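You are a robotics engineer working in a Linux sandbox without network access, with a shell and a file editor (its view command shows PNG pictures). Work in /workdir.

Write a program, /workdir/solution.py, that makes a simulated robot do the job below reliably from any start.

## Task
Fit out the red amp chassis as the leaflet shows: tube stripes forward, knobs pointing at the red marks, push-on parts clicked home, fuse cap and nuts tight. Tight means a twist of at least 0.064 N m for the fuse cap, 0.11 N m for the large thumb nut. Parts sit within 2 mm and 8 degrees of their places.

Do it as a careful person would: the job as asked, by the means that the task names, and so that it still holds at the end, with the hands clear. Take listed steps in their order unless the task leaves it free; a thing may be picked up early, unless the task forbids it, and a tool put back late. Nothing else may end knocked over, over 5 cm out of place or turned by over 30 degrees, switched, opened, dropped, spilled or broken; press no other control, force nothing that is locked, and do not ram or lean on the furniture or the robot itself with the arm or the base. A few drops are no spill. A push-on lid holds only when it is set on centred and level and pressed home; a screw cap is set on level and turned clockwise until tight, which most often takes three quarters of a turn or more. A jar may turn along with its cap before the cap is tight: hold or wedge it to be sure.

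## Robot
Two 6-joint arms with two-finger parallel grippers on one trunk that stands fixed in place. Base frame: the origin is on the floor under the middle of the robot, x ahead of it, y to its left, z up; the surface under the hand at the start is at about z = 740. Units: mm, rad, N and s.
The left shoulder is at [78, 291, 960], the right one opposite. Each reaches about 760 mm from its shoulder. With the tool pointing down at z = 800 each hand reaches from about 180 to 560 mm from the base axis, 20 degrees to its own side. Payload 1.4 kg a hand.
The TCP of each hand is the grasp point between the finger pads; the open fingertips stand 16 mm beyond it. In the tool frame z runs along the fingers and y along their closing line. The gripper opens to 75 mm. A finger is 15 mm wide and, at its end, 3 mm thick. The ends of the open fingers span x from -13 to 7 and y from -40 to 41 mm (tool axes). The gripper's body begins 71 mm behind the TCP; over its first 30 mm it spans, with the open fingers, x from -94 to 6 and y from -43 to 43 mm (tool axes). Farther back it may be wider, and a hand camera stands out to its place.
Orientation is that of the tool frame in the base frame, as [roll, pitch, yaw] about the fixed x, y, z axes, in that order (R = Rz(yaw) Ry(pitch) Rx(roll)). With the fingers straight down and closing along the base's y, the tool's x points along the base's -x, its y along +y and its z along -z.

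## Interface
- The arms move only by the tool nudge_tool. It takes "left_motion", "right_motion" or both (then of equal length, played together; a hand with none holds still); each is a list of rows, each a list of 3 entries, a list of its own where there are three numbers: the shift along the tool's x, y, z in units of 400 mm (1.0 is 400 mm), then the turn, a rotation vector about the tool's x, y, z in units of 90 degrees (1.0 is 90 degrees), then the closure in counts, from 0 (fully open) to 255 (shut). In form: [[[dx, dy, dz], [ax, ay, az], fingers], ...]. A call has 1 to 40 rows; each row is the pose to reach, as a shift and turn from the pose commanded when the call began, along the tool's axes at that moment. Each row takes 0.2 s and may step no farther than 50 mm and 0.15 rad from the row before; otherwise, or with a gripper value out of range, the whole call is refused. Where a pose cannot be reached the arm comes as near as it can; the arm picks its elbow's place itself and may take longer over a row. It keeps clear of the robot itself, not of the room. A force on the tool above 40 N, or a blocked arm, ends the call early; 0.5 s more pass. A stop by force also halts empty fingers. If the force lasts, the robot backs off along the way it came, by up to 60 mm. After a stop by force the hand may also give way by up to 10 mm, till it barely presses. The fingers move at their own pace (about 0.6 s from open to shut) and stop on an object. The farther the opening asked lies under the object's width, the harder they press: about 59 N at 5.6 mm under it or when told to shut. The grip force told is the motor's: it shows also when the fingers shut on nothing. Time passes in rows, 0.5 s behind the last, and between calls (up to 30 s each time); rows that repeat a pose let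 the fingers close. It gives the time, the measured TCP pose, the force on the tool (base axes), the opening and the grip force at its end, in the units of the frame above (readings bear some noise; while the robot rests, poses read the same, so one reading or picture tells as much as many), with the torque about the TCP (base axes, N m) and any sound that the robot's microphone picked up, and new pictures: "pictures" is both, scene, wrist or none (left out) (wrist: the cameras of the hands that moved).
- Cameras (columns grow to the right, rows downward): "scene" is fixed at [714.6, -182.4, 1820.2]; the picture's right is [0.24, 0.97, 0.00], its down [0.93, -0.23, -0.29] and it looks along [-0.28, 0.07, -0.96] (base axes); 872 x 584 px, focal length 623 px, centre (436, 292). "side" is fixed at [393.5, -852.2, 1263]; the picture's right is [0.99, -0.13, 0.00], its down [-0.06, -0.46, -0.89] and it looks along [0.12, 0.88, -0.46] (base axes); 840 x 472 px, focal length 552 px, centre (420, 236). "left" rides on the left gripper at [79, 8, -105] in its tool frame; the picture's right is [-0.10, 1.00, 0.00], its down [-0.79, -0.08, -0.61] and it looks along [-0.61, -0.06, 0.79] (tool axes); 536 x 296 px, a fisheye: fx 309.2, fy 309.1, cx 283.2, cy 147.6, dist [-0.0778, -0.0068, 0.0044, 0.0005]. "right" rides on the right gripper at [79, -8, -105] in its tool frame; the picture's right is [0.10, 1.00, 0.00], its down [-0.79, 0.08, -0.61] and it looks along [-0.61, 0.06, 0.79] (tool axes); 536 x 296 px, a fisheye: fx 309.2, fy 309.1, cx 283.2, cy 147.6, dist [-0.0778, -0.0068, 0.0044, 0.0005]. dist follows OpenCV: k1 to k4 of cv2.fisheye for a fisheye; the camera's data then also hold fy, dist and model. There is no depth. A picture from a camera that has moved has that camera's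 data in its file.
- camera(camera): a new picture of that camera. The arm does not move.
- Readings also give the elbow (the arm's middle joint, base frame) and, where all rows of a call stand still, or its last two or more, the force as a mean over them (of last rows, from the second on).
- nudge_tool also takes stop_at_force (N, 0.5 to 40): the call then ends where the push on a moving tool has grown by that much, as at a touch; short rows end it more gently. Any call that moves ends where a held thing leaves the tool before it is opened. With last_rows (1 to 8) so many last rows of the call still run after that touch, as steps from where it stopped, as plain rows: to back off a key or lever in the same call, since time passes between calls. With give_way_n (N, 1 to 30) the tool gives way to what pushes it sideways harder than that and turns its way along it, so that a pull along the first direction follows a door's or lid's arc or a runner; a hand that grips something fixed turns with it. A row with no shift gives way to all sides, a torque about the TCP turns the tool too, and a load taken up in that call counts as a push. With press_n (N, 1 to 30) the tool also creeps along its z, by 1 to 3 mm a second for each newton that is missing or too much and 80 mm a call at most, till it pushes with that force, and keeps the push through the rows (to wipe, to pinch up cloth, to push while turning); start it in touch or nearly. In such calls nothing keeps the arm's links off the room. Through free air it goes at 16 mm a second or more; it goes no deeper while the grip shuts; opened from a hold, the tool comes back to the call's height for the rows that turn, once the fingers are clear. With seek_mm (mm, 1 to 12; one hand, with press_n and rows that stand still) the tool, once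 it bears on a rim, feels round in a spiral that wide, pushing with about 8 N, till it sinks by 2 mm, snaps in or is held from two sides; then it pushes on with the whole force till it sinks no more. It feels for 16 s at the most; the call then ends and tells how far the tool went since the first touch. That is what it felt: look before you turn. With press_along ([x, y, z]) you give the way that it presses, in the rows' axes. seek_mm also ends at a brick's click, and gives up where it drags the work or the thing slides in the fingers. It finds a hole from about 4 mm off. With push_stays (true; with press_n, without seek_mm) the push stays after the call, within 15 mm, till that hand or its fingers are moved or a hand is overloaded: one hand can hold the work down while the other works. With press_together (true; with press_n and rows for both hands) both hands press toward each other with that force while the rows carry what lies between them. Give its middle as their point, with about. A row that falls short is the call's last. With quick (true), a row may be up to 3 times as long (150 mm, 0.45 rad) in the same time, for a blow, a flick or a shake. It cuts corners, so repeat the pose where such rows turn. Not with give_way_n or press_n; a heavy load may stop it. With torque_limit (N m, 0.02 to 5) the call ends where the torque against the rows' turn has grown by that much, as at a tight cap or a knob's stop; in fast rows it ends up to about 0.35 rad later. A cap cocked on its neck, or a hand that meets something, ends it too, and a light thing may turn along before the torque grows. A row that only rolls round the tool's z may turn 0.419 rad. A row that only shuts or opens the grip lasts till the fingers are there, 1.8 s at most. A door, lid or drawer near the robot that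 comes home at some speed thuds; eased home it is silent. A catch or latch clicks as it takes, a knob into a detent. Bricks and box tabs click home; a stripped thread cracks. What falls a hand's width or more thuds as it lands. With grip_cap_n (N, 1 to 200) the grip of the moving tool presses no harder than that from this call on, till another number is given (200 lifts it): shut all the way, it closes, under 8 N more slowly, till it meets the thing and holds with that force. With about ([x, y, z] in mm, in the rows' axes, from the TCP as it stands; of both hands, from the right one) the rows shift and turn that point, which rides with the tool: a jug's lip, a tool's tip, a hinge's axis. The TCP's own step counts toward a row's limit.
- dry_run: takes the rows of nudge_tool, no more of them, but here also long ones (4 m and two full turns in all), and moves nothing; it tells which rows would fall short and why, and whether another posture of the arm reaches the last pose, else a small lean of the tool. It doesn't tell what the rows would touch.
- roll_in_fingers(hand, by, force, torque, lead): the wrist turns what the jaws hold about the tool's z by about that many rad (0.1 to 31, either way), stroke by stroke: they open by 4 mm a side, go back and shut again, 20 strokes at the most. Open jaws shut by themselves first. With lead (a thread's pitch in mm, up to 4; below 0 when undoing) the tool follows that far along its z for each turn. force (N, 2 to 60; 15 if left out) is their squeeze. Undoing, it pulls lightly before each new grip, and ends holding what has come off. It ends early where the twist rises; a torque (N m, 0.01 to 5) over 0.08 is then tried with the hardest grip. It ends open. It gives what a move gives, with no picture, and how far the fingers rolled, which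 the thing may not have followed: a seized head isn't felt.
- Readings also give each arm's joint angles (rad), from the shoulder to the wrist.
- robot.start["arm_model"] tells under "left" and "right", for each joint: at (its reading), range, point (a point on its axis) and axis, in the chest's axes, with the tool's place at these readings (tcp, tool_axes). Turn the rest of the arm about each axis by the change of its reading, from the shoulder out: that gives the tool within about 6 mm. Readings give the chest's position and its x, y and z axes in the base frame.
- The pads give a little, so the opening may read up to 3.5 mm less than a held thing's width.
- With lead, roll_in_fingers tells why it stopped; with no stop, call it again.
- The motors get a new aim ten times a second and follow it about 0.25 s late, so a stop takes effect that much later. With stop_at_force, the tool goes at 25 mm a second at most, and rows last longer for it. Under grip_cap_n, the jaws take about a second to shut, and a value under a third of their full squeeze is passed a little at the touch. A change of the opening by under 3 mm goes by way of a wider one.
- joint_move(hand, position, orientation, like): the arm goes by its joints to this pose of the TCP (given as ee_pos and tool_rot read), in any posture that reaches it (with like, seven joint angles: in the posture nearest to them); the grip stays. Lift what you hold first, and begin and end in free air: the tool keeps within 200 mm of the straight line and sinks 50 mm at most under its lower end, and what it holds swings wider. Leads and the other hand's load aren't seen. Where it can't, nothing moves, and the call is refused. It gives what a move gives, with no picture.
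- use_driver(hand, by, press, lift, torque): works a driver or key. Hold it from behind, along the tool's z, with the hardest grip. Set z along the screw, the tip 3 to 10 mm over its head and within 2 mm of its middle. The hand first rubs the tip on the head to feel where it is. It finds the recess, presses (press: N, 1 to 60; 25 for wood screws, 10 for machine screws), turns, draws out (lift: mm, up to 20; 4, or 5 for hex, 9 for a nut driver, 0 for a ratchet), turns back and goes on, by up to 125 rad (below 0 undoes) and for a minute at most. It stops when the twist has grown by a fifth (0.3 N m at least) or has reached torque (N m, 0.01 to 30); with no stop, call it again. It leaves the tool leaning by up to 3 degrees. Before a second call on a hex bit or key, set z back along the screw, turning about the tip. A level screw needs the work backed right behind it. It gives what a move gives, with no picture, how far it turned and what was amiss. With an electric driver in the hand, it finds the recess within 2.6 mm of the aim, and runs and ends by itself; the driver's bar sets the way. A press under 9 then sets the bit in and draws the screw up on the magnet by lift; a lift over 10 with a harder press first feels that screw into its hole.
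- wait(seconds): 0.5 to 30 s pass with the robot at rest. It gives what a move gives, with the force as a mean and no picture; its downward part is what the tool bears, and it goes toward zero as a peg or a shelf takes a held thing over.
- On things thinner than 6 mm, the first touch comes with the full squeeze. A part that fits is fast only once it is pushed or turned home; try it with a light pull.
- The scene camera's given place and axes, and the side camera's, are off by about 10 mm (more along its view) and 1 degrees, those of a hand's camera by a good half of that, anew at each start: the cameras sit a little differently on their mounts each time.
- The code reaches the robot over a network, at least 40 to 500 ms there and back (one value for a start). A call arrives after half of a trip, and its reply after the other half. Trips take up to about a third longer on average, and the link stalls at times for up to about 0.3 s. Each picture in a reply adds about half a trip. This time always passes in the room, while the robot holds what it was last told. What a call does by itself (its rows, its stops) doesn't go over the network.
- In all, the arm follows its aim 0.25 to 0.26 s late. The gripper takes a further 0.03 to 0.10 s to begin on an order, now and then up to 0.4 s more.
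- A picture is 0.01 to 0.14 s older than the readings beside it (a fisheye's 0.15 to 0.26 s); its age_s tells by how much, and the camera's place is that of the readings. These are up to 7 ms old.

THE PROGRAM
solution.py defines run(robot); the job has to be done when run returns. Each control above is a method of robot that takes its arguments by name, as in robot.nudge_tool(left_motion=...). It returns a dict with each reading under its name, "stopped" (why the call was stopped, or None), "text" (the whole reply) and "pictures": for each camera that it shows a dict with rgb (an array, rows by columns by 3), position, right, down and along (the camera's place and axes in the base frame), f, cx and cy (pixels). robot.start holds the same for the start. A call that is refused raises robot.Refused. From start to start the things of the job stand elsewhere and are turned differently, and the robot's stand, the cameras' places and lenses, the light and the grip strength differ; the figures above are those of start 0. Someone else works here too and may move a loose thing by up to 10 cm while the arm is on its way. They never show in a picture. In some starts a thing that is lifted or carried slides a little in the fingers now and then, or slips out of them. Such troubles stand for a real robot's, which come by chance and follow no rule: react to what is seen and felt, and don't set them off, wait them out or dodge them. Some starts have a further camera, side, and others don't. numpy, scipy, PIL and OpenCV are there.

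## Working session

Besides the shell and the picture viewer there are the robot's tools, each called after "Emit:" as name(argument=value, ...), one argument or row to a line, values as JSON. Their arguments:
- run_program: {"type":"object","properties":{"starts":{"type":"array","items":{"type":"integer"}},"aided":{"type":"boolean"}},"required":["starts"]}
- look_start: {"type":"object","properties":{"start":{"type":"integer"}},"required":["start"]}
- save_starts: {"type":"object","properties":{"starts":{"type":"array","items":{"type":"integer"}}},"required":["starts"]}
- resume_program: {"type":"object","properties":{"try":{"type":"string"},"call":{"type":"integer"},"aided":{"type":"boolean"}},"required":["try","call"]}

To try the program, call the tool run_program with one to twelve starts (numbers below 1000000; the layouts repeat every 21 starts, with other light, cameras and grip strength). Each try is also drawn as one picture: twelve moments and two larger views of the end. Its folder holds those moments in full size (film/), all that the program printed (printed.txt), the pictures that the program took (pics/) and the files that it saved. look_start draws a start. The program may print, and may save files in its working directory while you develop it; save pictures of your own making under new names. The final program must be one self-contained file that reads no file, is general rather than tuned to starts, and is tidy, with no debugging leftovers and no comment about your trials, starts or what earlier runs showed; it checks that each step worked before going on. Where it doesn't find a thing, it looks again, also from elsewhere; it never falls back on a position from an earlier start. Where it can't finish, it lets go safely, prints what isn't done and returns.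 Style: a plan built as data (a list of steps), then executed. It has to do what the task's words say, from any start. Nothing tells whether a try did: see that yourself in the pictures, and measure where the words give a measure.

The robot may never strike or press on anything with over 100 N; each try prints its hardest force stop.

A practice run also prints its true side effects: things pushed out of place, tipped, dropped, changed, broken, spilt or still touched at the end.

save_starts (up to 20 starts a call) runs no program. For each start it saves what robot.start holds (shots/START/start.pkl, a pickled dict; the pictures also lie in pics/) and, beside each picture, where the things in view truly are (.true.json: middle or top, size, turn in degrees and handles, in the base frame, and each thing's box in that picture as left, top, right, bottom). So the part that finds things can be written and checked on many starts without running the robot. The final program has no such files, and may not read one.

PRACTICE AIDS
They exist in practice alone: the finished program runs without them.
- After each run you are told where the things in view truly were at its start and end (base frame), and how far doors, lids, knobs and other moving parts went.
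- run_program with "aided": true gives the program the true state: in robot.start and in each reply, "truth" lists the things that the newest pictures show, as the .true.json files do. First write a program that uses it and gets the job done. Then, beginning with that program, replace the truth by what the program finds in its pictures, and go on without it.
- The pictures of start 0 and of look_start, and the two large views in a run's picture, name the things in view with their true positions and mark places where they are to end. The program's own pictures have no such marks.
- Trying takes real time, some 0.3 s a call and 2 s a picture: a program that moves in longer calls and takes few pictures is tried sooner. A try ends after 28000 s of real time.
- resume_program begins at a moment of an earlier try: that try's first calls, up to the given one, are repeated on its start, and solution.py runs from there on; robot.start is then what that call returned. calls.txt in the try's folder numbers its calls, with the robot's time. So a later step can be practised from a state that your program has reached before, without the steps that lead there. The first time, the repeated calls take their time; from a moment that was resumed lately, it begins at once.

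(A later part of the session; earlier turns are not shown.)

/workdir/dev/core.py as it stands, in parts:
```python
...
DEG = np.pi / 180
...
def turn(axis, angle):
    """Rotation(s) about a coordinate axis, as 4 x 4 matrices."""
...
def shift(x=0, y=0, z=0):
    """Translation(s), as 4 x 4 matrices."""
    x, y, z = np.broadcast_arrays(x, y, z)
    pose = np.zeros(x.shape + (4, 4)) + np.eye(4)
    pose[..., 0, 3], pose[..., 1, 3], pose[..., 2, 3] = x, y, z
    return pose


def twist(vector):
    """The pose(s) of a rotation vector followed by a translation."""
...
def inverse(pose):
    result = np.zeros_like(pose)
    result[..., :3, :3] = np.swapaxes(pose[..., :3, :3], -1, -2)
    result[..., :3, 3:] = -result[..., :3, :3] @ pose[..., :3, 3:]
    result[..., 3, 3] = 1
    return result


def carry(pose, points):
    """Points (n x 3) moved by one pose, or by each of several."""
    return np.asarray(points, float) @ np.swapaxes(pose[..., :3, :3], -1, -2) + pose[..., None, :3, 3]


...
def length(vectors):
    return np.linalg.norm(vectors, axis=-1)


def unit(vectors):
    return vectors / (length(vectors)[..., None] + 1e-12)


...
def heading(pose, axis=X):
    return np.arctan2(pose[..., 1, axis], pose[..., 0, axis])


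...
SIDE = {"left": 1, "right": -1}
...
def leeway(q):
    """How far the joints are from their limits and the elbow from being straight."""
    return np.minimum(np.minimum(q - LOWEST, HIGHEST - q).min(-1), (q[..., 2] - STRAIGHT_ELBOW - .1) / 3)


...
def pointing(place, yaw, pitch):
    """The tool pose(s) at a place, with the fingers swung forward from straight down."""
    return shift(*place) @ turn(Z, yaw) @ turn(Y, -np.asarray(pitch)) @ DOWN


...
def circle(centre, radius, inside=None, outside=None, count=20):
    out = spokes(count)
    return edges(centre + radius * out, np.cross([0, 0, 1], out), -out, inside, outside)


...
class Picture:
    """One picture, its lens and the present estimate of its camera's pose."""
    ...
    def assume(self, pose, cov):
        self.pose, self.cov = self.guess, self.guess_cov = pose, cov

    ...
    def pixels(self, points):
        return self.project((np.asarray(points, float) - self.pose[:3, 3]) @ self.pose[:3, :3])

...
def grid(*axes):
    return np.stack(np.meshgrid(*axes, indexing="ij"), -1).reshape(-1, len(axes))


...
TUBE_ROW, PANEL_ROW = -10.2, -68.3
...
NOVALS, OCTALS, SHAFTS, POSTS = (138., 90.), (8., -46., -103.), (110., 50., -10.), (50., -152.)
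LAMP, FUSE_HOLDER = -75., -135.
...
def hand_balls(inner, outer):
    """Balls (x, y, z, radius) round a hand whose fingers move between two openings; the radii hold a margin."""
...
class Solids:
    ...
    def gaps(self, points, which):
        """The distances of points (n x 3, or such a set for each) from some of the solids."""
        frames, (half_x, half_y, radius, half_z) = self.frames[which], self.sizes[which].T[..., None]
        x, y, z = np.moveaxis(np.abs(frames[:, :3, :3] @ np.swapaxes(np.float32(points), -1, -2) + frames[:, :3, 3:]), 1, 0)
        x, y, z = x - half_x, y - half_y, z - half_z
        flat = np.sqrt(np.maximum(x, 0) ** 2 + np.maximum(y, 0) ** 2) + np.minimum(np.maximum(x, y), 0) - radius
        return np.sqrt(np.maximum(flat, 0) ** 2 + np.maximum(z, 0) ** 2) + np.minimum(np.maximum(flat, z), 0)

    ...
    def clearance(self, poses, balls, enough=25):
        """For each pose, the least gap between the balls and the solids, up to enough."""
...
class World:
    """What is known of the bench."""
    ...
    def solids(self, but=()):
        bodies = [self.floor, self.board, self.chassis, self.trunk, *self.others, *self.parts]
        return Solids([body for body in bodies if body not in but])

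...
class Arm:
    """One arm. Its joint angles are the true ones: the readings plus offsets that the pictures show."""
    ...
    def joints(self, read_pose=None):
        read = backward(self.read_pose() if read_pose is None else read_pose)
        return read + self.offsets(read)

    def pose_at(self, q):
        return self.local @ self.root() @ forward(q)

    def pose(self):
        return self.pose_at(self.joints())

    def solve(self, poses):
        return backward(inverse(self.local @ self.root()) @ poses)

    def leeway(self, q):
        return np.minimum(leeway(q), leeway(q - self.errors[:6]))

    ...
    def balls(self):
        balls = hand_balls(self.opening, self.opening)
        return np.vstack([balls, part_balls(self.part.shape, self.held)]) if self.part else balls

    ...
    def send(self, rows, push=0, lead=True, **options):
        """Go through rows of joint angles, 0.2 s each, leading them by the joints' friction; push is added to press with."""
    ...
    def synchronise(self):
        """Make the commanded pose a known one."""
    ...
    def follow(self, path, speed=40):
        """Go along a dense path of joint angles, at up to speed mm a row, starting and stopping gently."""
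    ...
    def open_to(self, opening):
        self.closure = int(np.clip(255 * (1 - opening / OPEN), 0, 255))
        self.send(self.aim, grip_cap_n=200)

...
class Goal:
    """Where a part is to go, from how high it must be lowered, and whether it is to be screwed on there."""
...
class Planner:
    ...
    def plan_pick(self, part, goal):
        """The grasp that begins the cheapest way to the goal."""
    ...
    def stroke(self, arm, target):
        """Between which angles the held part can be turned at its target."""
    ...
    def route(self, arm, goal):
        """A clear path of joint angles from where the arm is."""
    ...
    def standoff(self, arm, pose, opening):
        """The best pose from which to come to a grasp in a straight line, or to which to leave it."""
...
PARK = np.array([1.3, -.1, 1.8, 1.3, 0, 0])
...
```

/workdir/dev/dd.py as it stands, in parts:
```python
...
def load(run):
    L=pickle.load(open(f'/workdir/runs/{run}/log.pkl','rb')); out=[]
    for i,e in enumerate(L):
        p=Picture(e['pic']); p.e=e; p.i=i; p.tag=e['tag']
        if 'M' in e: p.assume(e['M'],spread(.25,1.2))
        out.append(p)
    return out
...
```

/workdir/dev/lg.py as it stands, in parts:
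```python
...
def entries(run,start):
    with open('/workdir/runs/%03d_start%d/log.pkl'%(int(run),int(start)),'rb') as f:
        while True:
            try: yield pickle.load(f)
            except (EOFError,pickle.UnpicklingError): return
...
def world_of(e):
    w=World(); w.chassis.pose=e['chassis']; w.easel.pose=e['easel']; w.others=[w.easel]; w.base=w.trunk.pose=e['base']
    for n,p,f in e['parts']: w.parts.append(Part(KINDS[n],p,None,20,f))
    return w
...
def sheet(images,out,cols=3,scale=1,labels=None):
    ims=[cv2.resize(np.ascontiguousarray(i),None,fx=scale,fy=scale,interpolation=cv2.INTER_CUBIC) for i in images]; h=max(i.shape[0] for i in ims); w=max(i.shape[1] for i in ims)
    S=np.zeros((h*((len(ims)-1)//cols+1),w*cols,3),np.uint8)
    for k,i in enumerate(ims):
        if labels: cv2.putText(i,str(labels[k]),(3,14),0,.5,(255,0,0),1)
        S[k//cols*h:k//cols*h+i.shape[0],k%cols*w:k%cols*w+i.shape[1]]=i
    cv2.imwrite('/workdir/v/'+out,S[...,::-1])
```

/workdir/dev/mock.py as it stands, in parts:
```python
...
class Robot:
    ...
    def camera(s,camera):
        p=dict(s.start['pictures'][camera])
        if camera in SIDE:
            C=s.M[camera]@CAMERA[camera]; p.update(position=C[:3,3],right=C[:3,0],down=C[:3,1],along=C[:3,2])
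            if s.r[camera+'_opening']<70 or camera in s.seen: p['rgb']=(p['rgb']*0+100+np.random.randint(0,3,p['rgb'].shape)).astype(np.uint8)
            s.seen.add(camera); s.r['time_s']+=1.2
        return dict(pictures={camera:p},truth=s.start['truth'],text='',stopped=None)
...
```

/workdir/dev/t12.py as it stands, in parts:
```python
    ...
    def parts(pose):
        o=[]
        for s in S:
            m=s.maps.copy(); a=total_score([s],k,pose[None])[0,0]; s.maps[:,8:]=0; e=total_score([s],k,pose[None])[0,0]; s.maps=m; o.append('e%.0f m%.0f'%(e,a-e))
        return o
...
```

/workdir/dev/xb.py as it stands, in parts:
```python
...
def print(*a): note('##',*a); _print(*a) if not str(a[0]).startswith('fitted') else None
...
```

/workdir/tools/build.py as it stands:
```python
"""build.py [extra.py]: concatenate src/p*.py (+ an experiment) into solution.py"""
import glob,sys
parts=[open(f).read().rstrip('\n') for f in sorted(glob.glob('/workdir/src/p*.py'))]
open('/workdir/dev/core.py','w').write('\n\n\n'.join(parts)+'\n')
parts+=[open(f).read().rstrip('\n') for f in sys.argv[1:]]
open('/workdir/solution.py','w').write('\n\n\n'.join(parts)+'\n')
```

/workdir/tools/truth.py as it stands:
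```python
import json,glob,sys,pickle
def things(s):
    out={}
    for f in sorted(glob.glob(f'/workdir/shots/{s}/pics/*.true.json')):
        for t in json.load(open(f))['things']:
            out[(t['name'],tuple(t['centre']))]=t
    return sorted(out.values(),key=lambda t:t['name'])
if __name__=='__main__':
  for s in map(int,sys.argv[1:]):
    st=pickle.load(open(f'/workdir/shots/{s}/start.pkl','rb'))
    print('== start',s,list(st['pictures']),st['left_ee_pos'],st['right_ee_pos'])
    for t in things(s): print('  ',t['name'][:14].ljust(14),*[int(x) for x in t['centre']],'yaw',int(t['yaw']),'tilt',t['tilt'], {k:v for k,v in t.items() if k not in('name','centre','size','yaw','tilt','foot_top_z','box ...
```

```bash
cd /workdir && grep -n "no clear way" runs/017_start161/trace.txt | head; cat tools/tr.sh; cat dev/lg.py; grep -n -B14 -m1 "no clear way" runs/017_start161/trace.txt | cut -c1-260
```

```text
105: 152  369s ## first power tube: no clear way for the arm
111: 158  380s ## first power tube: no clear way for the arm
117: 164  391s ## first power tube: no clear way for the arm
123: 170  405s ## first power tube: no clear way for the arm
129: 176  420s ## first power tube: no clear way for the arm
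# tr.sh RUN START from to [pattern to keep] : lines of a trace between two call numbers
awk -v a=$3 -v b=$4 '$1+0>=a && $1+0<=b' /workdir/runs/$1_start$2/trace.txt | grep -E "${5:-##|====|plan pick|inspected|height|play|press|!!|refined (hover|fit .*none)|fitted}" | sed -E 's/ +/ /g; s/\[ /[/g; s/ \]/]/g; s/ chassis \[.*$//; s/ (tube|pilot)//g; s/moved //; s/^ ([0-9]+) [0-9]+s/\1/; s/inspected .* -> /insp /; s/true-est //; s/ grasp at \[[^]]*\]//; s/width [0-9]+ //; s/heard: //; s/lag -?0\.[0-9] //' | cut -c1-${6:-150}
import sys,pickle,glob; sys.path.insert(0,'/workdir/dev')
from core import *
np.set_printoptions(suppress=True, precision=1, linewidth=200)
NAMES={'small pre':PREAMP,'black power':POWER,'brown rect':RECTIFIER,'tube shield':SHIELD,'pointer':KNOB,'ceramic':FUSE,'green pilot':JEWEL,'fuse cap':CAP,'large thumb':NUT,'tube guard':GUARD}
KINDS={k.name:k for k in [*NAMES.values(),DISH]}
def kind_of(name): return next((v for k,v in NAMES.items() if name.startswith(k)),None)
def entries(run,start):
    with open('/workdir/runs/%03d_start%d/log.pkl'%(int(run),int(start)),'rb') as f:
        while True:
            try: yield pickle.load(f)
            except (EOFError,pickle.UnpicklingError): return
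def picture(e):
    p=Picture(e['pic']); p.assume(e['M'],e['cov'])
    if 'covered' in e: p.covered=np.unpackbits(e['covered'])[:p.covered.size].reshape(p.covered.shape)
    return p
def world_of(e):
    w=World(); w.chassis.pose=e['chassis']; w.easel.pose=e['easel']; w.others=[w.easel]; w.base=w.trunk.pose=e['base']
    for n,p,f in e['parts']: w.parts.append(Part(KINDS[n],p,None,20,f))
    return w
def true_near(e,kind,place):
    T=[t for t in e['truth'] if kind_of(t['name']) is kind]
    return min(T,key=lambda t:length(np.array(t['centre'])-e['c']-place),default=None)
def sheet(images,out,cols=3,scale=1,labels=None):
    ims=[cv2.resize(np.ascontiguousarray(i),None,fx=scale,fy=scale,interpolation=cv2.INTER_CUBIC) for i in images]; h=max(i.shape[0] for i in ims); w=max(i.shape[1] for i in ims)
    S=np.zeros((h*((len(ims)-1)//cols+1),w*cols,3),np.uint8)
    for k,i in enumerate(ims):
        if labels: cv2.putText(i,str(labels[k]),(3,14),0,.5,(255,0,0),1)
        S[k//cols*h:k//cols*h+i.shape[0],k%cols*w:k%cols*w+i.shape[1]]=i
    cv2.imwrite('/workdir/v/'+out,S[...,::-1])
91- 139  340s    !! click/push_home/press ['heard: snap'] 
92- 139  340s    press 4 origin [  -8.9 -100.2  803.5] z 872.5 lag 0.2 T 0.640 open 37.7 grip 42 rows 2
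93- 143  345s    slid let_go [-2.  -1.5 -1.9]
94- 144  345s   pic 46 right fit/check moved 0.2deg 1.4mm hand [ 1.  -1.3 -0. ] chassis [ 0.1 -0.3] -0.0
95- 147  355s   pic 47 right check/look_closely moved 0.2deg 0.7mm hand [-0.7  0.7 -0. ] chassis [ 0.2 -0.3] -0.0
96- 147  355s     near fit rectifier score 40.8 [-0.4  0.1 -0.4] [ 0.4 -0.7  0.3]
97- 147  355s     refined fit rectifier[ -10.1 -103.3  859.3] t0 y-3 p0.98/0.98 | true-est [ 0.1  0.3 -0.3] t0 y-2
98- 147  355s fitted
99- 147  355s ==== step 5 first power tube
100- 149  362s   pic 48 right inspect/look_closely moved 0.1deg 1.0mm hand [ 0.3 -0.8  0.9] chassis [ 0.2 -0.3] -0.0
101- 151  366s   pic 49 right inspect/look_closely moved 0.1deg 0.9mm hand [-0.2  0.8  0.7] chassis [ 0.2 -0.4] -0.0
102- 151  366s     refined find power tube[  51.3 -309.8  793.8] t0 y1 p0.98/0.98 | true-est [-1.3 -0.2  0.2] t0 y0
103- 151  366s inspected power tube[  49.7 -309.7  793.9] t0 y7 -> power tube[  51.3 -309.8  793.8] t0 y1 p0.98/0.98 | true-est [-1.3 -0.2  0.2] t0 y0 score 46
104- 151  366s plan pick right cost 3.6 final True width 29 tool pitch 50 to [-10.    7.6 806.5] t0 grasp at [ 0.1  0.1 54. ] pick pitch 50
105: 152  369s ## first power tube: no clear way for the arm
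```

```bash
cd /workdir && cat src/p1_geometry.py | sed -n 95,186p
```

```text
    return pose @ motion @ inverse(pose)


def length(vectors):
    return np.linalg.norm(vectors, axis=-1)


def unit(vectors):
    return vectors / (length(vectors)[..., None] + 1e-12)


def wrapped(angle):
    return (angle + np.pi) % (2 * np.pi) - np.pi


def heading(pose, axis=X):
    return np.arctan2(pose[..., 1, axis], pose[..., 0, axis])


def spread(turn_xyz, shift_xyz):
    """A pose covariance from deviations in degrees and in mm."""
    return np.diag(np.r_[np.broadcast_to(turn_xyz, 3) * DEG, np.broadcast_to(shift_xyz, 3)] ** 2)


def recast(cov, frame):
    """A pose covariance given in some frame, in the axes in which that frame's pose is given."""
    lever = np.eye(6)
    lever[3:, :3] = np.cross(np.eye(3), frame[:3, 3])
    change = lever @ np.kron(np.eye(2), frame[:3, :3])
    return change @ cov @ change.T


SIDE = {"left": 1, "right": -1}
SHOULDER = {hand: np.array([60., 300 * side, 960]) for hand, side in SIDE.items()}
LINKS = [(Z, (0, 0, 0)), (Y, (20, 0, 0)), (Y, (0, 0, 264)), (Y, (-60, 0, 245)), (X, (0, 0, 73.8)), (Z, (0, 0, 0))]
FLANGE = np.array([44, 0, 166.6])
LOWEST = np.array([-2.5, -1.5, 0.04, -1.535, -1.535, -2.059])
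HIGHEST = np.array([2.5, 2.05, 3.0, 1.535, 1.535, 2.059])
STRAIGHT_ELBOW = np.arctan2(60, 245)
STIFFNESS = np.array([80, 80, 80, 10, 10, 10]) * 1000.
GIVE = np.array([0, .09, .1, .38, .79, 0]) * DEG / 100
DOWN = np.diag([-1., 1, -1, 1])


def joint_frames(q):
    frames, pose = [], np.eye(4)
    for k, (axis, place) in enumerate(LINKS):
        pose = pose @ shift(*place) @ turn(axis, q[..., k])
        frames.append(pose)
    return frames


def forward(q):
    """The tool's pose(s) from the shoulder."""
    return joint_frames(np.asarray(q, float))[-1] @ shift(*FLANGE)


def backward(pose):
    """The joint angles for tool pose(s) from the shoulder; out of reach, the elbow is straight."""
    wrist = pose[..., :3, 3] - pose[..., :3, :3] @ FLANGE
    swing = np.arctan2(wrist[..., 1], wrist[..., 0])
    axes = turn(Z, -swing) @ pose
    pitch = np.arctan2(axes[..., 0, 2], axes[..., 2, 2]) % (2 * np.pi)
    out = np.hypot(wrist[..., 0], wrist[..., 1]) - 20 - 73.8 * np.sin(pitch)
    up = wrist[..., 2] - 73.8 * np.cos(pitch)
    forearm = np.hypot(245, 60)
    bend = np.arccos(np.clip((out ** 2 + up ** 2 - 264 ** 2 - forearm ** 2) / (2 * 264 * forearm), -1, 1))
    lean = np.arctan2(out, up) - np.arctan2(forearm * np.sin(bend), 264 + forearm * np.cos(bend))
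    elbow = bend + STRAIGHT_ELBOW
    return np.stack([swing, lean, elbow, pitch - lean - elbow, np.arcsin(np.clip(-axes[..., 1, 2], -1, 1)),
                     np.arctan2(axes[..., 1, 0], axes[..., 1, 1])], -1)


def leeway(q):
    """How far the joints are from their limits and the elbow from being straight."""
    return np.minimum(np.minimum(q - LOWEST, HIGHEST - q).min(-1), (q[..., 2] - STRAIGHT_ELBOW - .1) / 3)


def joint_torques(q, point, force):
    """The joint torques that press with a force at a point, both from the shoulder."""
    return np.stack([(np.cross(point - frame[..., :3, 3], force) * frame[..., :3, axis]).sum(-1)
                     for frame, (axis, _) in zip(joint_frames(q), LINKS)], -1)


def sag(q):
    """How far the hand's weight bends each joint beyond its reading."""
    return GIVE * joint_torques(q, carry(joint_frames(q)[-1], [(0, 0, 70)])[..., 0, :], (0, 0, -1))


def pointing(place, yaw, pitch):
    """The tool pose(s) at a place, with the fingers swung forward from straight down."""
    return shift(*place) @ turn(Z, yaw) @ turn(Y, -np.asarray(pitch)) @ DOWN
```

```bash
cd /workdir && python3 tools/build.py && cat >> dev/lg.py <<'E'
class Still:
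    def __init__(s,e): s.start=e['read']
def arm_of(e,w,hand=None):
    hand=hand or e['cam']; a=Arm(Still(e),hand,w)
    if hand==e['cam']: a.errors=e['errors'].copy(); a.finger_mount=e['mount']@inverse(twist(a.errors[9:]))
    a.aim=a.joints(); return a
E
cat > dev/u1.py <<'E'
from lg import *
E=[e for e in entries(17,161) if e['i'] in(49,51,53)]
for e in E[:1]:
    w=world_of(e); a=arm_of(e,w); P=Planner(w,[a])
    part=min(w.parts,key=lambda p:length(p.middle-(50,-310,794))); part.pose=shift(51.3,-309.8,751.4)
    m=P.plan_pick(part,Goal(w.chassis.pose@shift(TUBE_ROW,OCTALS[0],806.5),29))
    g=part.pose@m.grasp; s=P.standoff(a,g,m.width+m.room); print(g,s,a.solve(s),a.aim,a.opening)
    print('leeway',a.leeway(a.solve(s)),a.leeway(a.solve(g)))
    a.reading=dict(a.reading); a.reading['right_opening']=m.width+m.room+1
    old=P.margin
    def margin(arm,path,wanted):
        poses=arm.pose_at(path); gaps=w.solids().clearance(poses,arm.balls(),21); r=old(arm,path,wanted); print('%.2f'%r,np.round(gaps[-30:]).astype(int), 'min',gaps.min(),gaps.argmin(),len(gaps)); return r
    P.margin=margin
    try: P.route(a,a.solve(s))
    except Exception as x: print(x)
    for p in w.parts: 
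        if length(p.middle-part.middle)<130: print(p.shape.name,p.middle)
E
cd dev && python3 u1.py
```

```text
[[  -0.6   -0.5    0.7   51.4]
 [  -0.3    0.9    0.4 -309.7]
 [  -0.8    0.    -0.6  805.4]
 [   0.     0.     0.     1. ]] [[  -0.6   -0.5    0.7    9.5]
 [  -0.3    0.9    0.4 -334. ]
 [  -0.8    0.    -0.6  817.6]
 [   0.     0.     0.     1. ]] [ 0.   0.7  1.8 -0.2 -0.4 -0.3] [ 0.1  1.2  0.7  0.9 -0.4 -0.9] 75.1
leeway 0.49337578339668675 0.4140113780855926
-1.78 [ 0  1  1  2  2  3  4  4  5  5  6  7  8  8  9 10 11 11 12 13 14 15 16 17 18 19 20 21 21 21] min -4.538217 38 102
-1.88 [ 3  3  4  5  5  6  7  8  8  9 10 11 12 13 14 15 15 16 17 18 19 21 21 21 21 21 21 21 21 21] min -5.952945 51 120
-2.20 [21 21 21 21 21 21 21 21 21 21 21 21 21 21 21 21 21 21 21 21 21 21 21 21 21 21 21 21 21 21] min -11.395815 17 160
-1.86 [21 21 21 21 21 21 21 21 21 21 21 21 21 21 21 21 21 21 21 21 21 21 21 21 21 21 21 21 21 21] min -8.524247 15 169
-3.39 [21 21 21 21 21 21 21 21 21 21 21 21 21 21 21 21 21 21 21 21 21 21 21 21 21 21 21 21 21 21] min -13.972559 10 176
-3.43 [21 21 21 21 21 21 21 21 21 21 21 21 21 21 21 21 21 21 21 21 21 21 21 21 21 21 21 21 21 21] min -14.84476 8 176
-3.41 [21 21 21 21 21 21 21 21 21 21 21 21 21 21 21 21 21 21 21 21 21 21 21 21 21 21 21 21 21 21] min -14.276352 7 173
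-0.61 [21 21 21 21 21 21 21 21 21 21 21 21 21 21 21 21 21 21 21 21 21 21 21 21 21 21 21 21 21 21] min 2.7205653 15 198
-2.27 [21 21 21 21 21 21 21 21 21 21 21 21 21 21 21 21 21 21 21 21 21 21 21 21 21 21 21 21 21 21] min -13.650243 14 222
-3.33 [21 21 21 21 21 21 21 21 21 21 21 21 21 21 21 21 21 21 21 21 21 21 21 21 21 21 21 21 21 21] min -14.3640175 8 232
no clear way for the arm
power tube [  51.3 -309.8  793.9]
dish [  95.5 -415.5  770.2]
jewel [ 105.6 -300.9  758.5]
power tube [ 133.9 -225.6  763. ]
fuse [ -24.6 -235.   765. ]
```

```bash
cd /workdir && cat > dev/x15.py <<'E'
def run(robot):
    import pickle
    w=World(); L,R=[Arm(robot,h,w) for h in SIDE]; out=[]
    for a in (L,R): a.synchronise()
    pose=pointing((400,90,1080),-50*DEG,85*DEG)
    R.follow(np.linspace(R.aim,PARK*(-1,1,1,1,1,1),30))
    L.follow(np.linspace(L.aim,L.solve(pose),30))
    place=carry(pose,[(-44,0,-80)])[0]
    for want in (unit(pose[:3,Z]+(0,0,.15)),unit(pose[:3,Z]*.5+(0,0,1))):
        distance,yaw,pitch=grid((220,260),np.arange(-150,151,10),np.arange(-30,100,10)).T
        spots=carry(R.mount,distance[:,None]*unit(np.array([0,-.2,1.])))
        poses=pointing(place,yaw*DEG,pitch*DEG)@shift(*-spots.T)
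        ok=(R.leeway(R.solve(poses))>.05)&(length(poses[:,:3,3]-pose[:3,3])>110)&(poses[:,Z,3]>1000)
        m=unit((poses@R.mount)[:,:3,3]-place)@want-9*~ok; print(m.max(),L.leeway(L.aim))
        R.follow(np.linspace(R.aim,R.solve(poses[m.argmax()]),30))
        for o in (75,20,0):
            L.open_to(o); L.send([L.aim]*3)
            for c in ('right','scene'): out.append((o,c,L.pose(),robot.camera(camera=c)['pictures'][c]))
    pickle.dump(out,open('out.pkl','wb'))
E
python3 tools/build.py dev/x15.py && cat dev/mock.py | head -40
```

```text
"""kinematics-only stand-in with faked perception results, to catch Python errors: python3 mock.py START [steps]"""
import sys,os,pickle,copy; sys.path.insert(0,'/workdir/tools')
from truth import things
n=int(sys.argv[1]); os.makedirs(f'/tmp/m_start{n}',exist_ok=True); os.chdir(f'/tmp/m_start{n}')
exec(compile(open('/workdir/solution.py').read(),'/workdir/solution.py','exec'))
class Robot:
    class Refused(Exception): pass
    def __init__(s,n):
        s.start=pickle.load(open(f'/workdir/shots/{n%21}/start.pkl','rb')); s.start['truth']=things(n%21); s.r={k:v for k,v in s.start.items() if k!='pictures'}; s.r['stopped']=None; s.r['text']='heard: snap'
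        s.M={h:framed(Rotation.from_euler('xyz',s.r[h+'_tool_rot']).as_matrix(),s.r[h+'_ee_pos']) for h in SIDE}; s.n=0; s.seen=set(); s.k=0
    def nudge_tool(s,**k):
        for h in SIDE:
            rows=k.get(h+'_motion')
            if not rows: continue
            assert 1<=len(rows)<=40; P=np.eye(4)
            for d,a,g in rows:
                E=twist(np.r_[np.array(a)*np.pi/2,np.array(d)*400]); F=untwist(inverse(P)@E); P=E
                assert length(F[3:])<=50 and length(F[:3])<=.15 and 0<=g<=255 and type(g) is int,'row'
            s.M[h]=s.M[h]@E; s.r[h+'_ee_pos']=s.M[h][:3,3].round(1).tolist(); s.r[h+'_tool_rot']=Rotation.from_matrix(s.M[h][:3,:3]).as_euler('xyz').tolist(); s.r[h+'_opening']=75*(1-g/255) if g<255 else GRIPPED[0]; s.r['time_s']+=.7+.2*len(rows)
            s.k=s.k+1 if 'screw' in stack() else 0; s.r['stopped']='the torque grew' if s.k>20 and 'torque_limit' in k else None; s.r['text']='heard: snap'*('push_home' in stack())
            if leeway(backward(shift(*-SHOULDER[h])@s.M[h]))<-.02: _print('MOCK unreachable',h,s.M[h][:3,3].round(),stack())
        return dict(s.r)
    def wait(s,**k): return dict(s.r)
    joint_move=roll_in_fingers=wait
    def camera(s,camera):
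        p=dict(s.start['pictures'][camera])
        if camera in SIDE:
            C=s.M[camera]@CAMERA[camera]; p.update(position=C[:3,3],right=C[:3,0],down=C[:3,1],along=C[:3,2])
            if s.r[camera+'_opening']<70 or camera in s.seen: p['rgb']=(p['rgb']*0+100+np.random.randint(0,3,p['rgb'].shape)).astype(np.uint8)
            s.seen.add(camera); s.r['time_s']+=1.2
        return dict(pictures={camera:p},truth=s.start['truth'],text='',stopped=None)
GRIPPED=[0]
_fp,_bn,_rf,_cal,_pick=find_parts,best_near,refine,Lookout.calibrate,Fitter.pick
def find_parts(scans,wanted,tiles,guesses,leaning):
    if len(tiles)<50: _fp(scans,wanted,tiles,guesses,leaning); return [Part(g.shape,g.pose,None,50) for g in guesses]
    out=[Part(kind_of(t['name']),put_down(kind_of(t['name']),tpose(t,ROBOT.c)),None,50) for t in ROBOT.truth if kind_of(t['name'])]
    for k,xy in (NUT,(-170,-330)),(FUSE,FUSE_STAND):
        if sum(p.shape is k for p in out)<wanted.count(k): out.append(Part(k,put_down(k,shift(*xy)),None,50))
    return out
def best_near(scans,kind,pose,cov): _bn(scans,kind,pose,cov); return pose,50
```

Emit:
run_program(
  starts=[168],
  aided=true,
)

```text
start 168: the program ran to its end; ended at 34 s after 30 calls; force stops 0; side effects: none; picture: runs/018_start168/film.png
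truly, at the start (base frame, mm): amp chassis middle [510.0, -5.0, 841.0], turned -90.0 degrees; ceramic fuse middle [485.0, -240.0, 765.0], turned -90.0 degrees; tube guard middle [343.0, -5.0, 766.0], turned -90.0 degrees; small preamp tube middle [540.0, 230.0, 780.0], turned -90.0 degrees; tube shield middle [374.0, 413.0, 773.0], turned -136.0 degrees; small preamp tube middle [557.0, 378.0, 768.0], turned 174.0 degrees; tube shield middle [321.0, 141.0, 782.0], turned -153.0 degrees; black power tube middle [640.0, -161.0, 755.0], turned 5.0 degrees; black power tube middle [642.0, -270.0, 783.0], turned -94.0 degrees; brown rectifier tube middle [496.0, -358.0, 766.0], turned 144.0 degrees; pointer knob middle [301.0, 226.0, 759.0], turned -169.0 degrees; pointer knob middle [372.0, 313.0, 759.0], turned 98.0 degrees; pointer knob middle [466.0, 348.0, 759.0], turned -97.0 degrees; green pilot jewel middle [328.0, -357.0, 758.0], turned 44.0 degrees; fuse cap middle [407.0, -220.0, 760.0], turned 52.0 degrees; large thumb nut middle [290.0, -221.0, 745.0], turned 106.0 degrees
truly, at the end (base frame, mm): amp chassis middle [510.0, -5.0, 841.0], turned -90.0 degrees; ceramic fuse middle [485.0, -240.0, 765.0], turned -90.0 degrees; tube guard middle [343.0, -5.0, 766.0], turned -90.0 degrees; small preamp tube middle [540.0, 230.0, 780.0], turned -90.0 degrees; tube shield middle [374.0, 413.0, 773.0], turned -136.0 degrees; small preamp tube middle [557.0, 378.0, 768.0], turned 174.0 degrees; tube shield middle [321.0, 141.0, 782.0], turned -153.0 degrees; black power tube middle [640.0, -161.0, 755.0], turned 5.0 degrees; black power tube middle [642.0, -270.0, 783.0], turned -94.0 degrees; brown rectifier tube middle [496.0, -358.0, 766.0], turned 144.0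 degrees; pointer knob middle [301.0, 226.0, 759.0], turned -169.0 degrees; pointer knob middle [372.0, 313.0, 759.0], turned 98.0 degrees; pointer knob middle [466.0, 348.0, 759.0], turned -97.0 degrees; green pilot jewel middle [328.0, -357.0, 758.0], turned 44.0 degrees; fuse cap middle [407.0, -220.0, 760.0], turned 52.0 degrees; large thumb nut middle [290.0, -221.0, 745.0], turned 106.0 degrees
0.794113801365277 0.5982061378310832
0.5130930523354175 0.5982061378310832
```

```bash
cd /workdir/dev && cat > u2.py <<'E'
from lg import *
out=pickle.load(open('../runs/018_start168/out.pkl','rb')); ims=[]
for o,c,pose,p in out:
    if c=='right': ims.append(p['rgb'].copy())
sheet(ims,'p.png',3,1)
E
python3 u2.py
```

```text
(no output)
```

View /workdir/v/p.png

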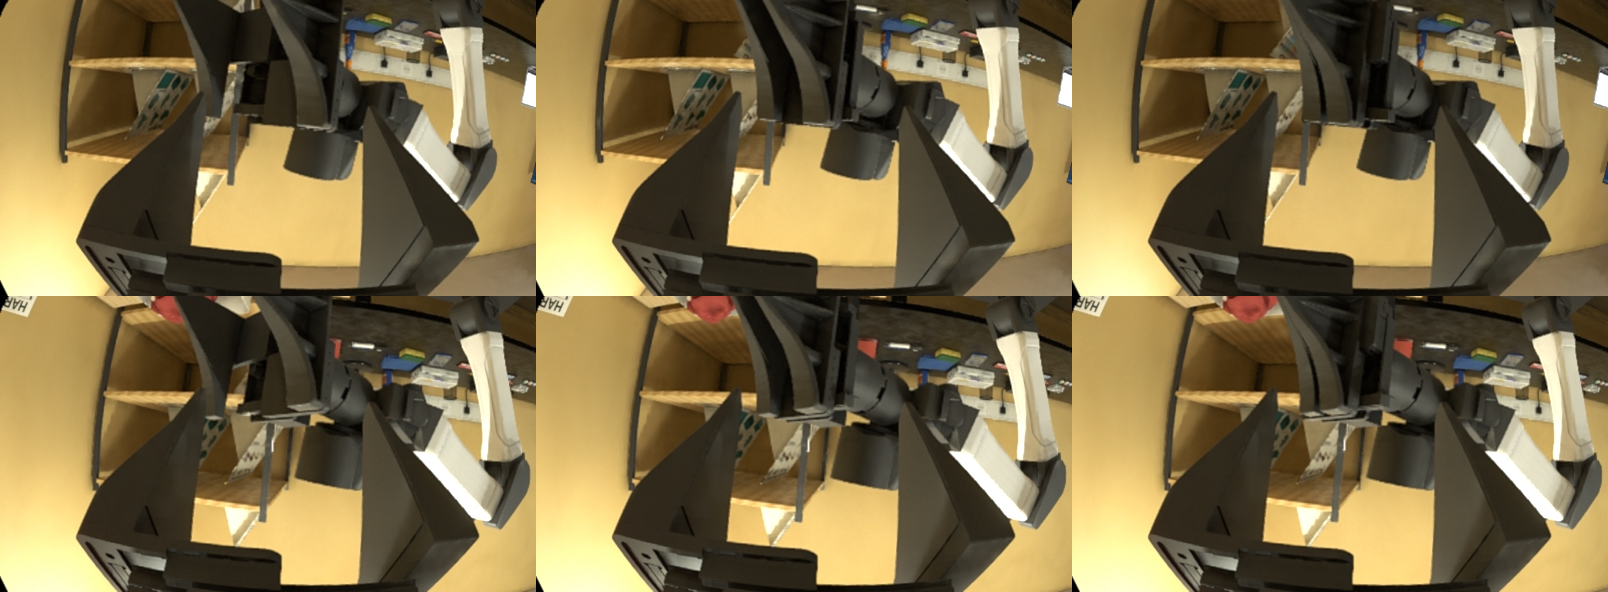

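```bash
cd /workdir/dev && cat > u2.py <<'E'
from lg import *
out=pickle.load(open('../runs/018_start168/out.pkl','rb')); ims=[]
for o,c,pose,p in out[:6]:
    if c=='scene':
        P=Picture(p); P.assume(P.told,np.eye(6)); m=P.pixels(carry(pose,[(-44,0,-70)]))[0].astype(int); S=4; x0,y0=max(m[0]-85,0),max(m[1]-85,0)
        im=cv2.resize(p['rgb'][y0:y0+170,x0:x0+170],None,fx=3,fy=3,interpolation=cv2.INTER_CUBIC); im=(255*(im/255.)**.55).astype(np.uint8)
        for pt in [(x,y,z) for x in(-94,6) for y in(-43,43) for z in(-71,-101)]+[(0,o/2,16),(0,-o/2,16)]:
            u=(P.pixels(carry(pose,[pt]))[0]-(x0,y0)+.5)*3; cv2.circle(im,tuple(u.astype(int).tolist()),2,(255,0,0) if pt[0]<-9 else (0,255,0),-1)
        ims.append(im); print(P.focal/length(pose[:3,3]-P.pose[:3,3]))
sheet(ims,'p.png',3,1)
E
python3 u2.py
```

```text
0.8184082399186351
0.8186503198300077
0.8195909683944869
```

View /workdir/v/p.png

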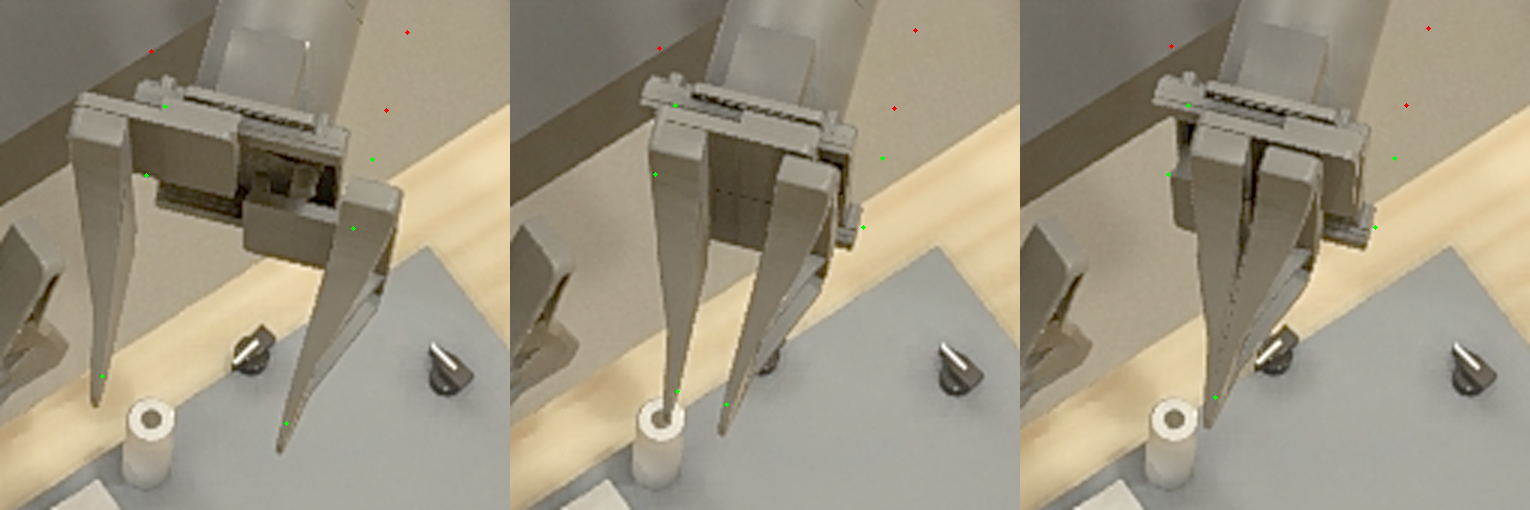

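```bash
cd /workdir && grep -n "step 12" runs/017_start151/trace.txt; awk '/==== step 12/{f=1} f' runs/017_start151/trace.txt | grep -E "plan|!!|##|press|height" | cut -c1-200 | head -24; grep -E "screw" runs/017_start151/moves.txt | sed 's/fit\///; s/, /,/g' | cut -c1-170 | head -50
```

```text
181: 298  876s ==== step 12 fuse cap
 302  900s plan pick right cost 6.4 final True width 19 tool pitch 30 to [ -68.1 -135.1  818. ] t0 grasp at [-2.9 -5.  21.5] pick pitch 30
 313  922s plan carry right cost 5.8 final True width 19 tool pitch 30 to [ -68.1 -135.1  818. ] t0
 325  946s    height probe 1.36 xy [-0.   1.3] aim [-0.1 -0.  -1. ]
 341  987s    height screw 1.30 xy [-0.3  1.4] aim [-0.1  1.6 -1. ]
 342  990s    press 3 origin  z 840.2 lag -0.3 T 0.110 open 18.0 grip 39 rows 10
 343  992s    height screw 1.42 xy [-0.4  1.9] aim [-0.1  1.6  1.3]
 344  993s    height screw 2.12 xy [0.1 1. ] aim [-0.1  1.6 11.3]
 350 1002s    !! fit/screw [] stopped in row 4 (right hand): the torque grew by the amount asked; the commanded pose is now the measured one
 355 1009s    !! fit/screw [] stopped in row 4 (right hand): the torque grew by the amount asked; the commanded pose is now the measured one
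 360 1016s    !! fit/screw [] stopped in row 4 (right hand): the torque grew by the amount asked; the commanded pose is now the measured one
 366 1028s    !! fit/screw/let_go [] stopped in row 14 (right hand): the torque grew by the amount asked; the commanded pose is now the measured one
 371 1039s    !! fit/screw/let_go [] stopped in row 14 (right hand): the torque grew by the amount asked; the commanded pose is now the measured one
 376 1050s    !! fit/screw/let_go [] stopped in row 14 (right hand): the torque grew by the amount asked; the commanded pose is now the measured one
 385 1066s    !! screw/let_go/shut [] stopped in row 1 (right hand): the force on the tool passed its limit at 40 N (the readings are from after the stop); the commanded pose is now the measured one
 385 1066s ## fuse cap: stopped in row 1 (right hand): the force on the tool passed its limit at 40 N (the readings are from after the stop); the commanded pose is now the measured one
 385 1066s plan pick left cost 8.2 final True width 19 tool pitch 40 to [ -68. -135.  818.] t0 grasp at [ 3.5  6.  20.4] pick pitch 40
 386 1068s    !! park/go/follow [] stopped in row 7 (right hand): the force on the tool passed its limit at 40 N (the readings are from after the stop); the commanded pose is now the measured one
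 386 1068s ## fuse cap: stopped in row 7 (right hand): the force on the tool passed its limit at 40 N (the readings are from after the stop); the commanded pose is now the measured one
 386 1068s plan pick left cost 8.2 final True width 19 tool pitch 40 to [ -68. -135.  818.] t0 grasp at [ 3.5  6.  20.4] pick pitch 40
 387 1071s    !! park/go/follow [] stopped in row 9 (right hand): the force on the tool passed its limit at 40 N (the readings are from after the stop); the commanded pose is now the measured one
 387 1071s ## fuse cap: stopped in row 9 (right hand): the force on the tool passed its limit at 40 N (the readings are from after the stop); the commanded pose is now the measured one
 387 1071s plan pick left cost 8.2 final True width 19 tool pitch 40 to [ -68. -135.  818.] t0 grasp at [ 3.5  6.  20.4] pick pitch 40
 388 1077s    !! park/go/follow ['heard: thud'] 
 389 1079s    !! go/open_to/open_to ['heard: thud'] 
342 990 r screw/press rows10 pos[336.9,-90.9,838.1] F[0.9,-1.0,0.7] T[0.06,-0.21,0.11] open18.0 grip39  
343 992 r screw rows2 pos[337.1,-90.4,838.5] F[2.1,0.5,-0.7] T[0.12,-0.01,0.04] open17.9 grip39  
344 993 r screw/slide/follow rows4 pos[337.6,-91.3,839.2] F[2.7,0.7,-12.6] T[0.09,-0.1,-0.02] open18.0 grip39  
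345 994 r screw rows2 pos[337.8,-91.9,838.2] F[2.0,2.1,4.8] T[-0.15,0.16,-0.1] open18.0 grip40  
347 996 r screw/open_to/open_to rows1 pos[335.9,-92.8,835.7] F[-0.9,0.2,1.1] T[-0.07,0.06,-0.04] open27.4 grip0  
348 999 r screw rows11 pos[341.9,-93.7,839.5] F[-5.0,-0.4,-0.3] T[-0.03,-0.05,-0.06] open27.4 grip0  
349 1001 r screw/shut rows3 pos[341.7,-93.9,839.6] F[-0.6,-1.6,0.0] T[0.09,-0.18,-0.03] open17.3 grip34  
350 1002 r screw rows11 pos[340.7,-93.4,839.5] F[-1.7,-0.1,0.5] T[-0.07,0.19,-0.09] open17.3 grip35  stopped in row 4 (right hand): the torque grew by the amount asked; t
352 1004 r screw/open_to/open_to rows1 pos[340.2,-92.8,839.6] F[-0.1,-0.8,0.6] T[-0.01,-0.01,0.0] open27.4 grip0  
353 1006 r screw rows3 pos[340.3,-93.5,838.9] F[-4.3,-0.6,-0.1] T[0.0,0.02,-0.05] open27.4 grip0  
354 1007 r screw/shut rows3 pos[341.6,-93.6,839.5] F[-1.6,0.8,0.1] T[-0.03,-0.04,-0.03] open18.2 grip34  
355 1009 r screw rows11 pos[340.5,-92.6,839.2] F[-1.5,0.2,0.0] T[0.0,0.22,-0.11] open18.2 grip34  stopped in row 4 (right hand): the torque grew by the amount asked; the 
357 1011 r screw/open_to/open_to rows1 pos[340.2,-92.7,839.2] F[-0.5,-0.5,-0.5] T[0.03,-0.03,-0.01] open27.9 grip0  
358 1012 r screw rows3 pos[340.3,-92.6,839.8] F[-3.5,-1.7,-0.4] T[-0.01,-0.03,-0.06] open27.9 grip0  
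359 1014 r screw/shut rows3 pos[341.6,-93.3,840.3] F[-0.2,0.0,0.9] T[-0.12,0.0,0.02] open17.9 grip34  
360 1016 r screw rows11 pos[340.6,-93.0,839.8] F[-0.2,0.1,0.5] T[-0.09,0.24,-0.08] open17.9 grip34  stopped in row 4 (right hand): the torque grew by the amount asked; th
361 1017 r screw/relax rows1 pos[340.6,-93.0,839.8] F[-0.6,1.1,0.1] T[-0.1,0.27,-0.04] open17.9 grip34  
364 1021 r screw/let_go rows6 pos[340.4,-92.6,839.9] F[0.0,-0.1,-0.3] T[0.0,-0.03,-0.03] open27.8 grip0  
365 1022 r screw/let_go/shut rows3 pos[340.1,-92.0,840.0] F[-0.1,-1.7,-0.8] T[-0.05,0.12,-0.02] open18.3 grip34  
366 1028 r screw/let_go rows14 pos[341.9,-92.8,840.6] F[-0.8,-1.0,-0.3] T[0.04,-0.68,-0.26] open18.3 grip34  stopped in row 14 (right hand): the torque grew by the amount
369 1032 r screw/let_go rows6 pos[340.8,-94.9,840.2] F[-1.0,-0.4,1.2] T[-0.08,0.01,0.08] open27.9 grip0  
370 1034 r screw/let_go/shut rows3 pos[340.3,-94.5,840.2] F[-0.7,-0.9,0.7] T[0.05,0.07,0.03] open17.7 grip35  
371 1039 r screw/let_go rows14 pos[343.0,-95.4,840.9] F[-2.0,-1.1,0.3] T[0.11,-1.0,-0.35] open17.7 grip34  stopped in row 14 (right hand): the torque grew by the amount a
374 1042 r screw/let_go rows6 pos[340.8,-93.0,839.4] F[3.4,0.5,-0.5] T[-0.01,0.05,0.07] open27.7 grip0  
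375 1044 r screw/let_go/shut rows3 pos[340.0,-93.1,839.6] F[1.9,0.6,0.0] T[0.04,0.1,0.01] open17.9 grip34  
376 1050 r screw/let_go rows14 pos[342.4,-94.0,840.2] F[-1.2,-1.0,-0.4] T[-0.01,-0.58,-0.14] open17.9 grip34  stopped in row 14 (right hand): the torque grew by the amoun
379 1054 r screw/let_go rows6 pos[339.6,-94.9,839.6] F[-2.2,-1.2,0.3] T[0.0,-0.02,-0.08] open28.1 grip0  
380 1056 r screw/let_go/shut rows3 pos[341.7,-91.6,840.3] F[-8.8,-0.7,-0.7] T[0.96,-2.51,-1.66] open17.6 grip34  
381 1061 r screw/let_go rows14 pos[340.8,-91.2,838.4] F[3.5,1.1,-0.6] T[-0.13,0.26,0.06] open17.6 grip33  
384 1064 r screw/let_go rows6 pos[340.1,-94.2,838.5] F[-3.8,-0.9,0.8] T[0.08,-0.05,-0.07] open27.5 grip0  
385 1066 r screw/let_go/shut rows3 pos[344.4,-93.4,837.9] F[-6.6,-2.1,-0.2] T[0.75,-2.61,-1.18] open17.2 grip58  stopped in row 1 (right hand): the force on the tool pass
```

```bash
cd /workdir/dev && cat > u1.py <<'E'
from lg import *
for st in (151,152):
  E=[e for e in entries(17,st) if 'insert' in e['tag']]
  e=[e for e in E if e['parts'][e['holding']][0]=='fuse cap'][-1]
  w=world_of(e); a=arm_of(e,w); P=Planner(w,[a]); a.part=w.parts[e['holding']]; a.held=e['held']; a.width=18.6
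  target=a.pose()@a.held; target=shift(PANEL_ROW,FUSE_HOLDER,819.3)@turn(Z,heading(target))
  f,l=P.stroke(a,target); print(st,e['cam'],f/DEG,l/DEG,'tool',(target@inverse(a.held))[:3].round(2).tolist())
  for ang in np.linspace(f,l,6):
    T=target@turn(Z,ang)@inverse(a.held); b=hand_balls(18.6,29.6); d=w.solids([a.part]).distance(carry(T,b[:,:3]))-b[:,3]
    print('%.0f'%(ang/DEG),'post in tool',carry(inverse(T),[(TUBE_ROW,-152,z) for z in(933,920,880)]).round().tolist(),'gap %.1f'%d.min(),b[d.argmin()],'q',a.solve(T)/DEG)
E
python3 u1.py; sed -n '379,381p' ../runs/017_start151/calls.txt | cut -c1-300
```

```text
151 right 10.0 -59.99999999999999 tool [[-0.0, -1.0, 0.0, -68.32], [-0.87, 0.0, 0.5, -140.3], [-0.5, -0.0, -0.87, 840.52]]
10 post in tool [[-28.0, -54.0, -91.0], [-21.0, -54.0, -79.0], [-1.0, -54.0, -45.0]] gap 2.7 [ 6.  -9.3 16.   0.6] q [ 29.8  19.5 117.1  33.8 -28.8 -68.9]
-4 post in tool [[-40.0, -59.0, -84.0], [-33.0, -59.0, -72.0], [-13.0, -59.0, -38.0]] gap 2.7 [ 6.  -9.3 16.   0.6] q [ 30.8  15.9 122.6  24.5 -25.2 -52.6]
-18 post in tool [[-53.0, -61.0, -76.0], [-46.0, -61.0, -65.0], [-26.0, -61.0, -31.0]] gap 2.8 [ 6.  -9.3 16.   0.6] q [ 32.2  13.1 127.   17.  -19.7 -37. ]
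-32 post in tool [[-65.0, -58.0, -69.0], [-59.0, -58.0, -58.0], [-39.0, -58.0, -23.0]] gap 2.8 [ 6.  -9.3 16.   0.6] q [ 34.1  11.2 130.   11.8 -12.8 -22. ]
-46 post in tool [[-77.0, -53.0, -62.0], [-71.0, -53.0, -51.0], [-50.0, -53.0, -16.0]] gap 2.8 [ 6.  -9.3 16.   0.6] q [ 36.4  10.2 131.6   9.1  -5.   -7.6]
-60 post in tool [[-87.0, -44.0, -56.0], [-81.0, -44.0, -45.0], [-61.0, -44.0, -10.0]] gap 0.3 [-84.5 -38.3 -50.    2.8] q [ 38.7  10.1 131.6   9.    3.2   6.6]
152 right 10.0 -59.99999999999999 tool [[0.0, -1.0, -0.0, -68.29], [-0.86, -0.0, 0.5, -140.52], [-0.5, 0.0, -0.86, 841.52]]
10 post in tool [[-27.0, -54.0, -90.0], [-21.0, -54.0, -79.0], [-1.0, -54.0, -44.0]] gap 2.6 [-32. -30. -86.  20.] q [ 30.   18.4 117.6  33.9 -28.7 -68. ]
-4 post in tool [[-39.0, -59.0, -83.0], [-33.0, -59.0, -72.0], [-13.0, -59.0, -37.0]] gap 2.9 [ 6.  -9.3 16.   0.6] q [ 31.   14.8 123.1  24.8 -25.  -51.8]
-18 post in tool [[-52.0, -61.0, -76.0], [-46.0, -61.0, -64.0], [-26.0, -61.0, -30.0]] gap 2.9 [ 6.  -9.3 16.   0.6] q [ 32.5  12.  127.4  17.5 -19.4 -36.1]
-32 post in tool [[-65.0, -58.0, -68.0], [-58.0, -58.0, -57.0], [-38.0, -58.0, -22.0]] gap 2.9 [ 6.  -9.3 16.   0.6] q [ 34.5  10.1 130.3  12.4 -12.4 -21.2]
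-46 post in tool [[-77.0, -53.0, -61.0], [-70.0, -53.0, -50.0], [-50.0, -53.0, -16.0]] gap 3.0 [ 6.  -9.3 16.   0.6] q [ 36.7   9.1 131.8   9.9  -4.5  -6.8]
-60 post in tool [[-87.0, -44.0, -55.0], [-80.0, -44.0, -44.0], [-60.0, -44.0, -10.0]] gap 0.5 [-84.5 -38.3 -50.    2.8] q [ 39.1   9.1 131.8  10.    3.7   7.4]
379 1053.7 s nudge_tool
380 1055.7 s nudge_tool
381 1060.9 s nudge_tool
```

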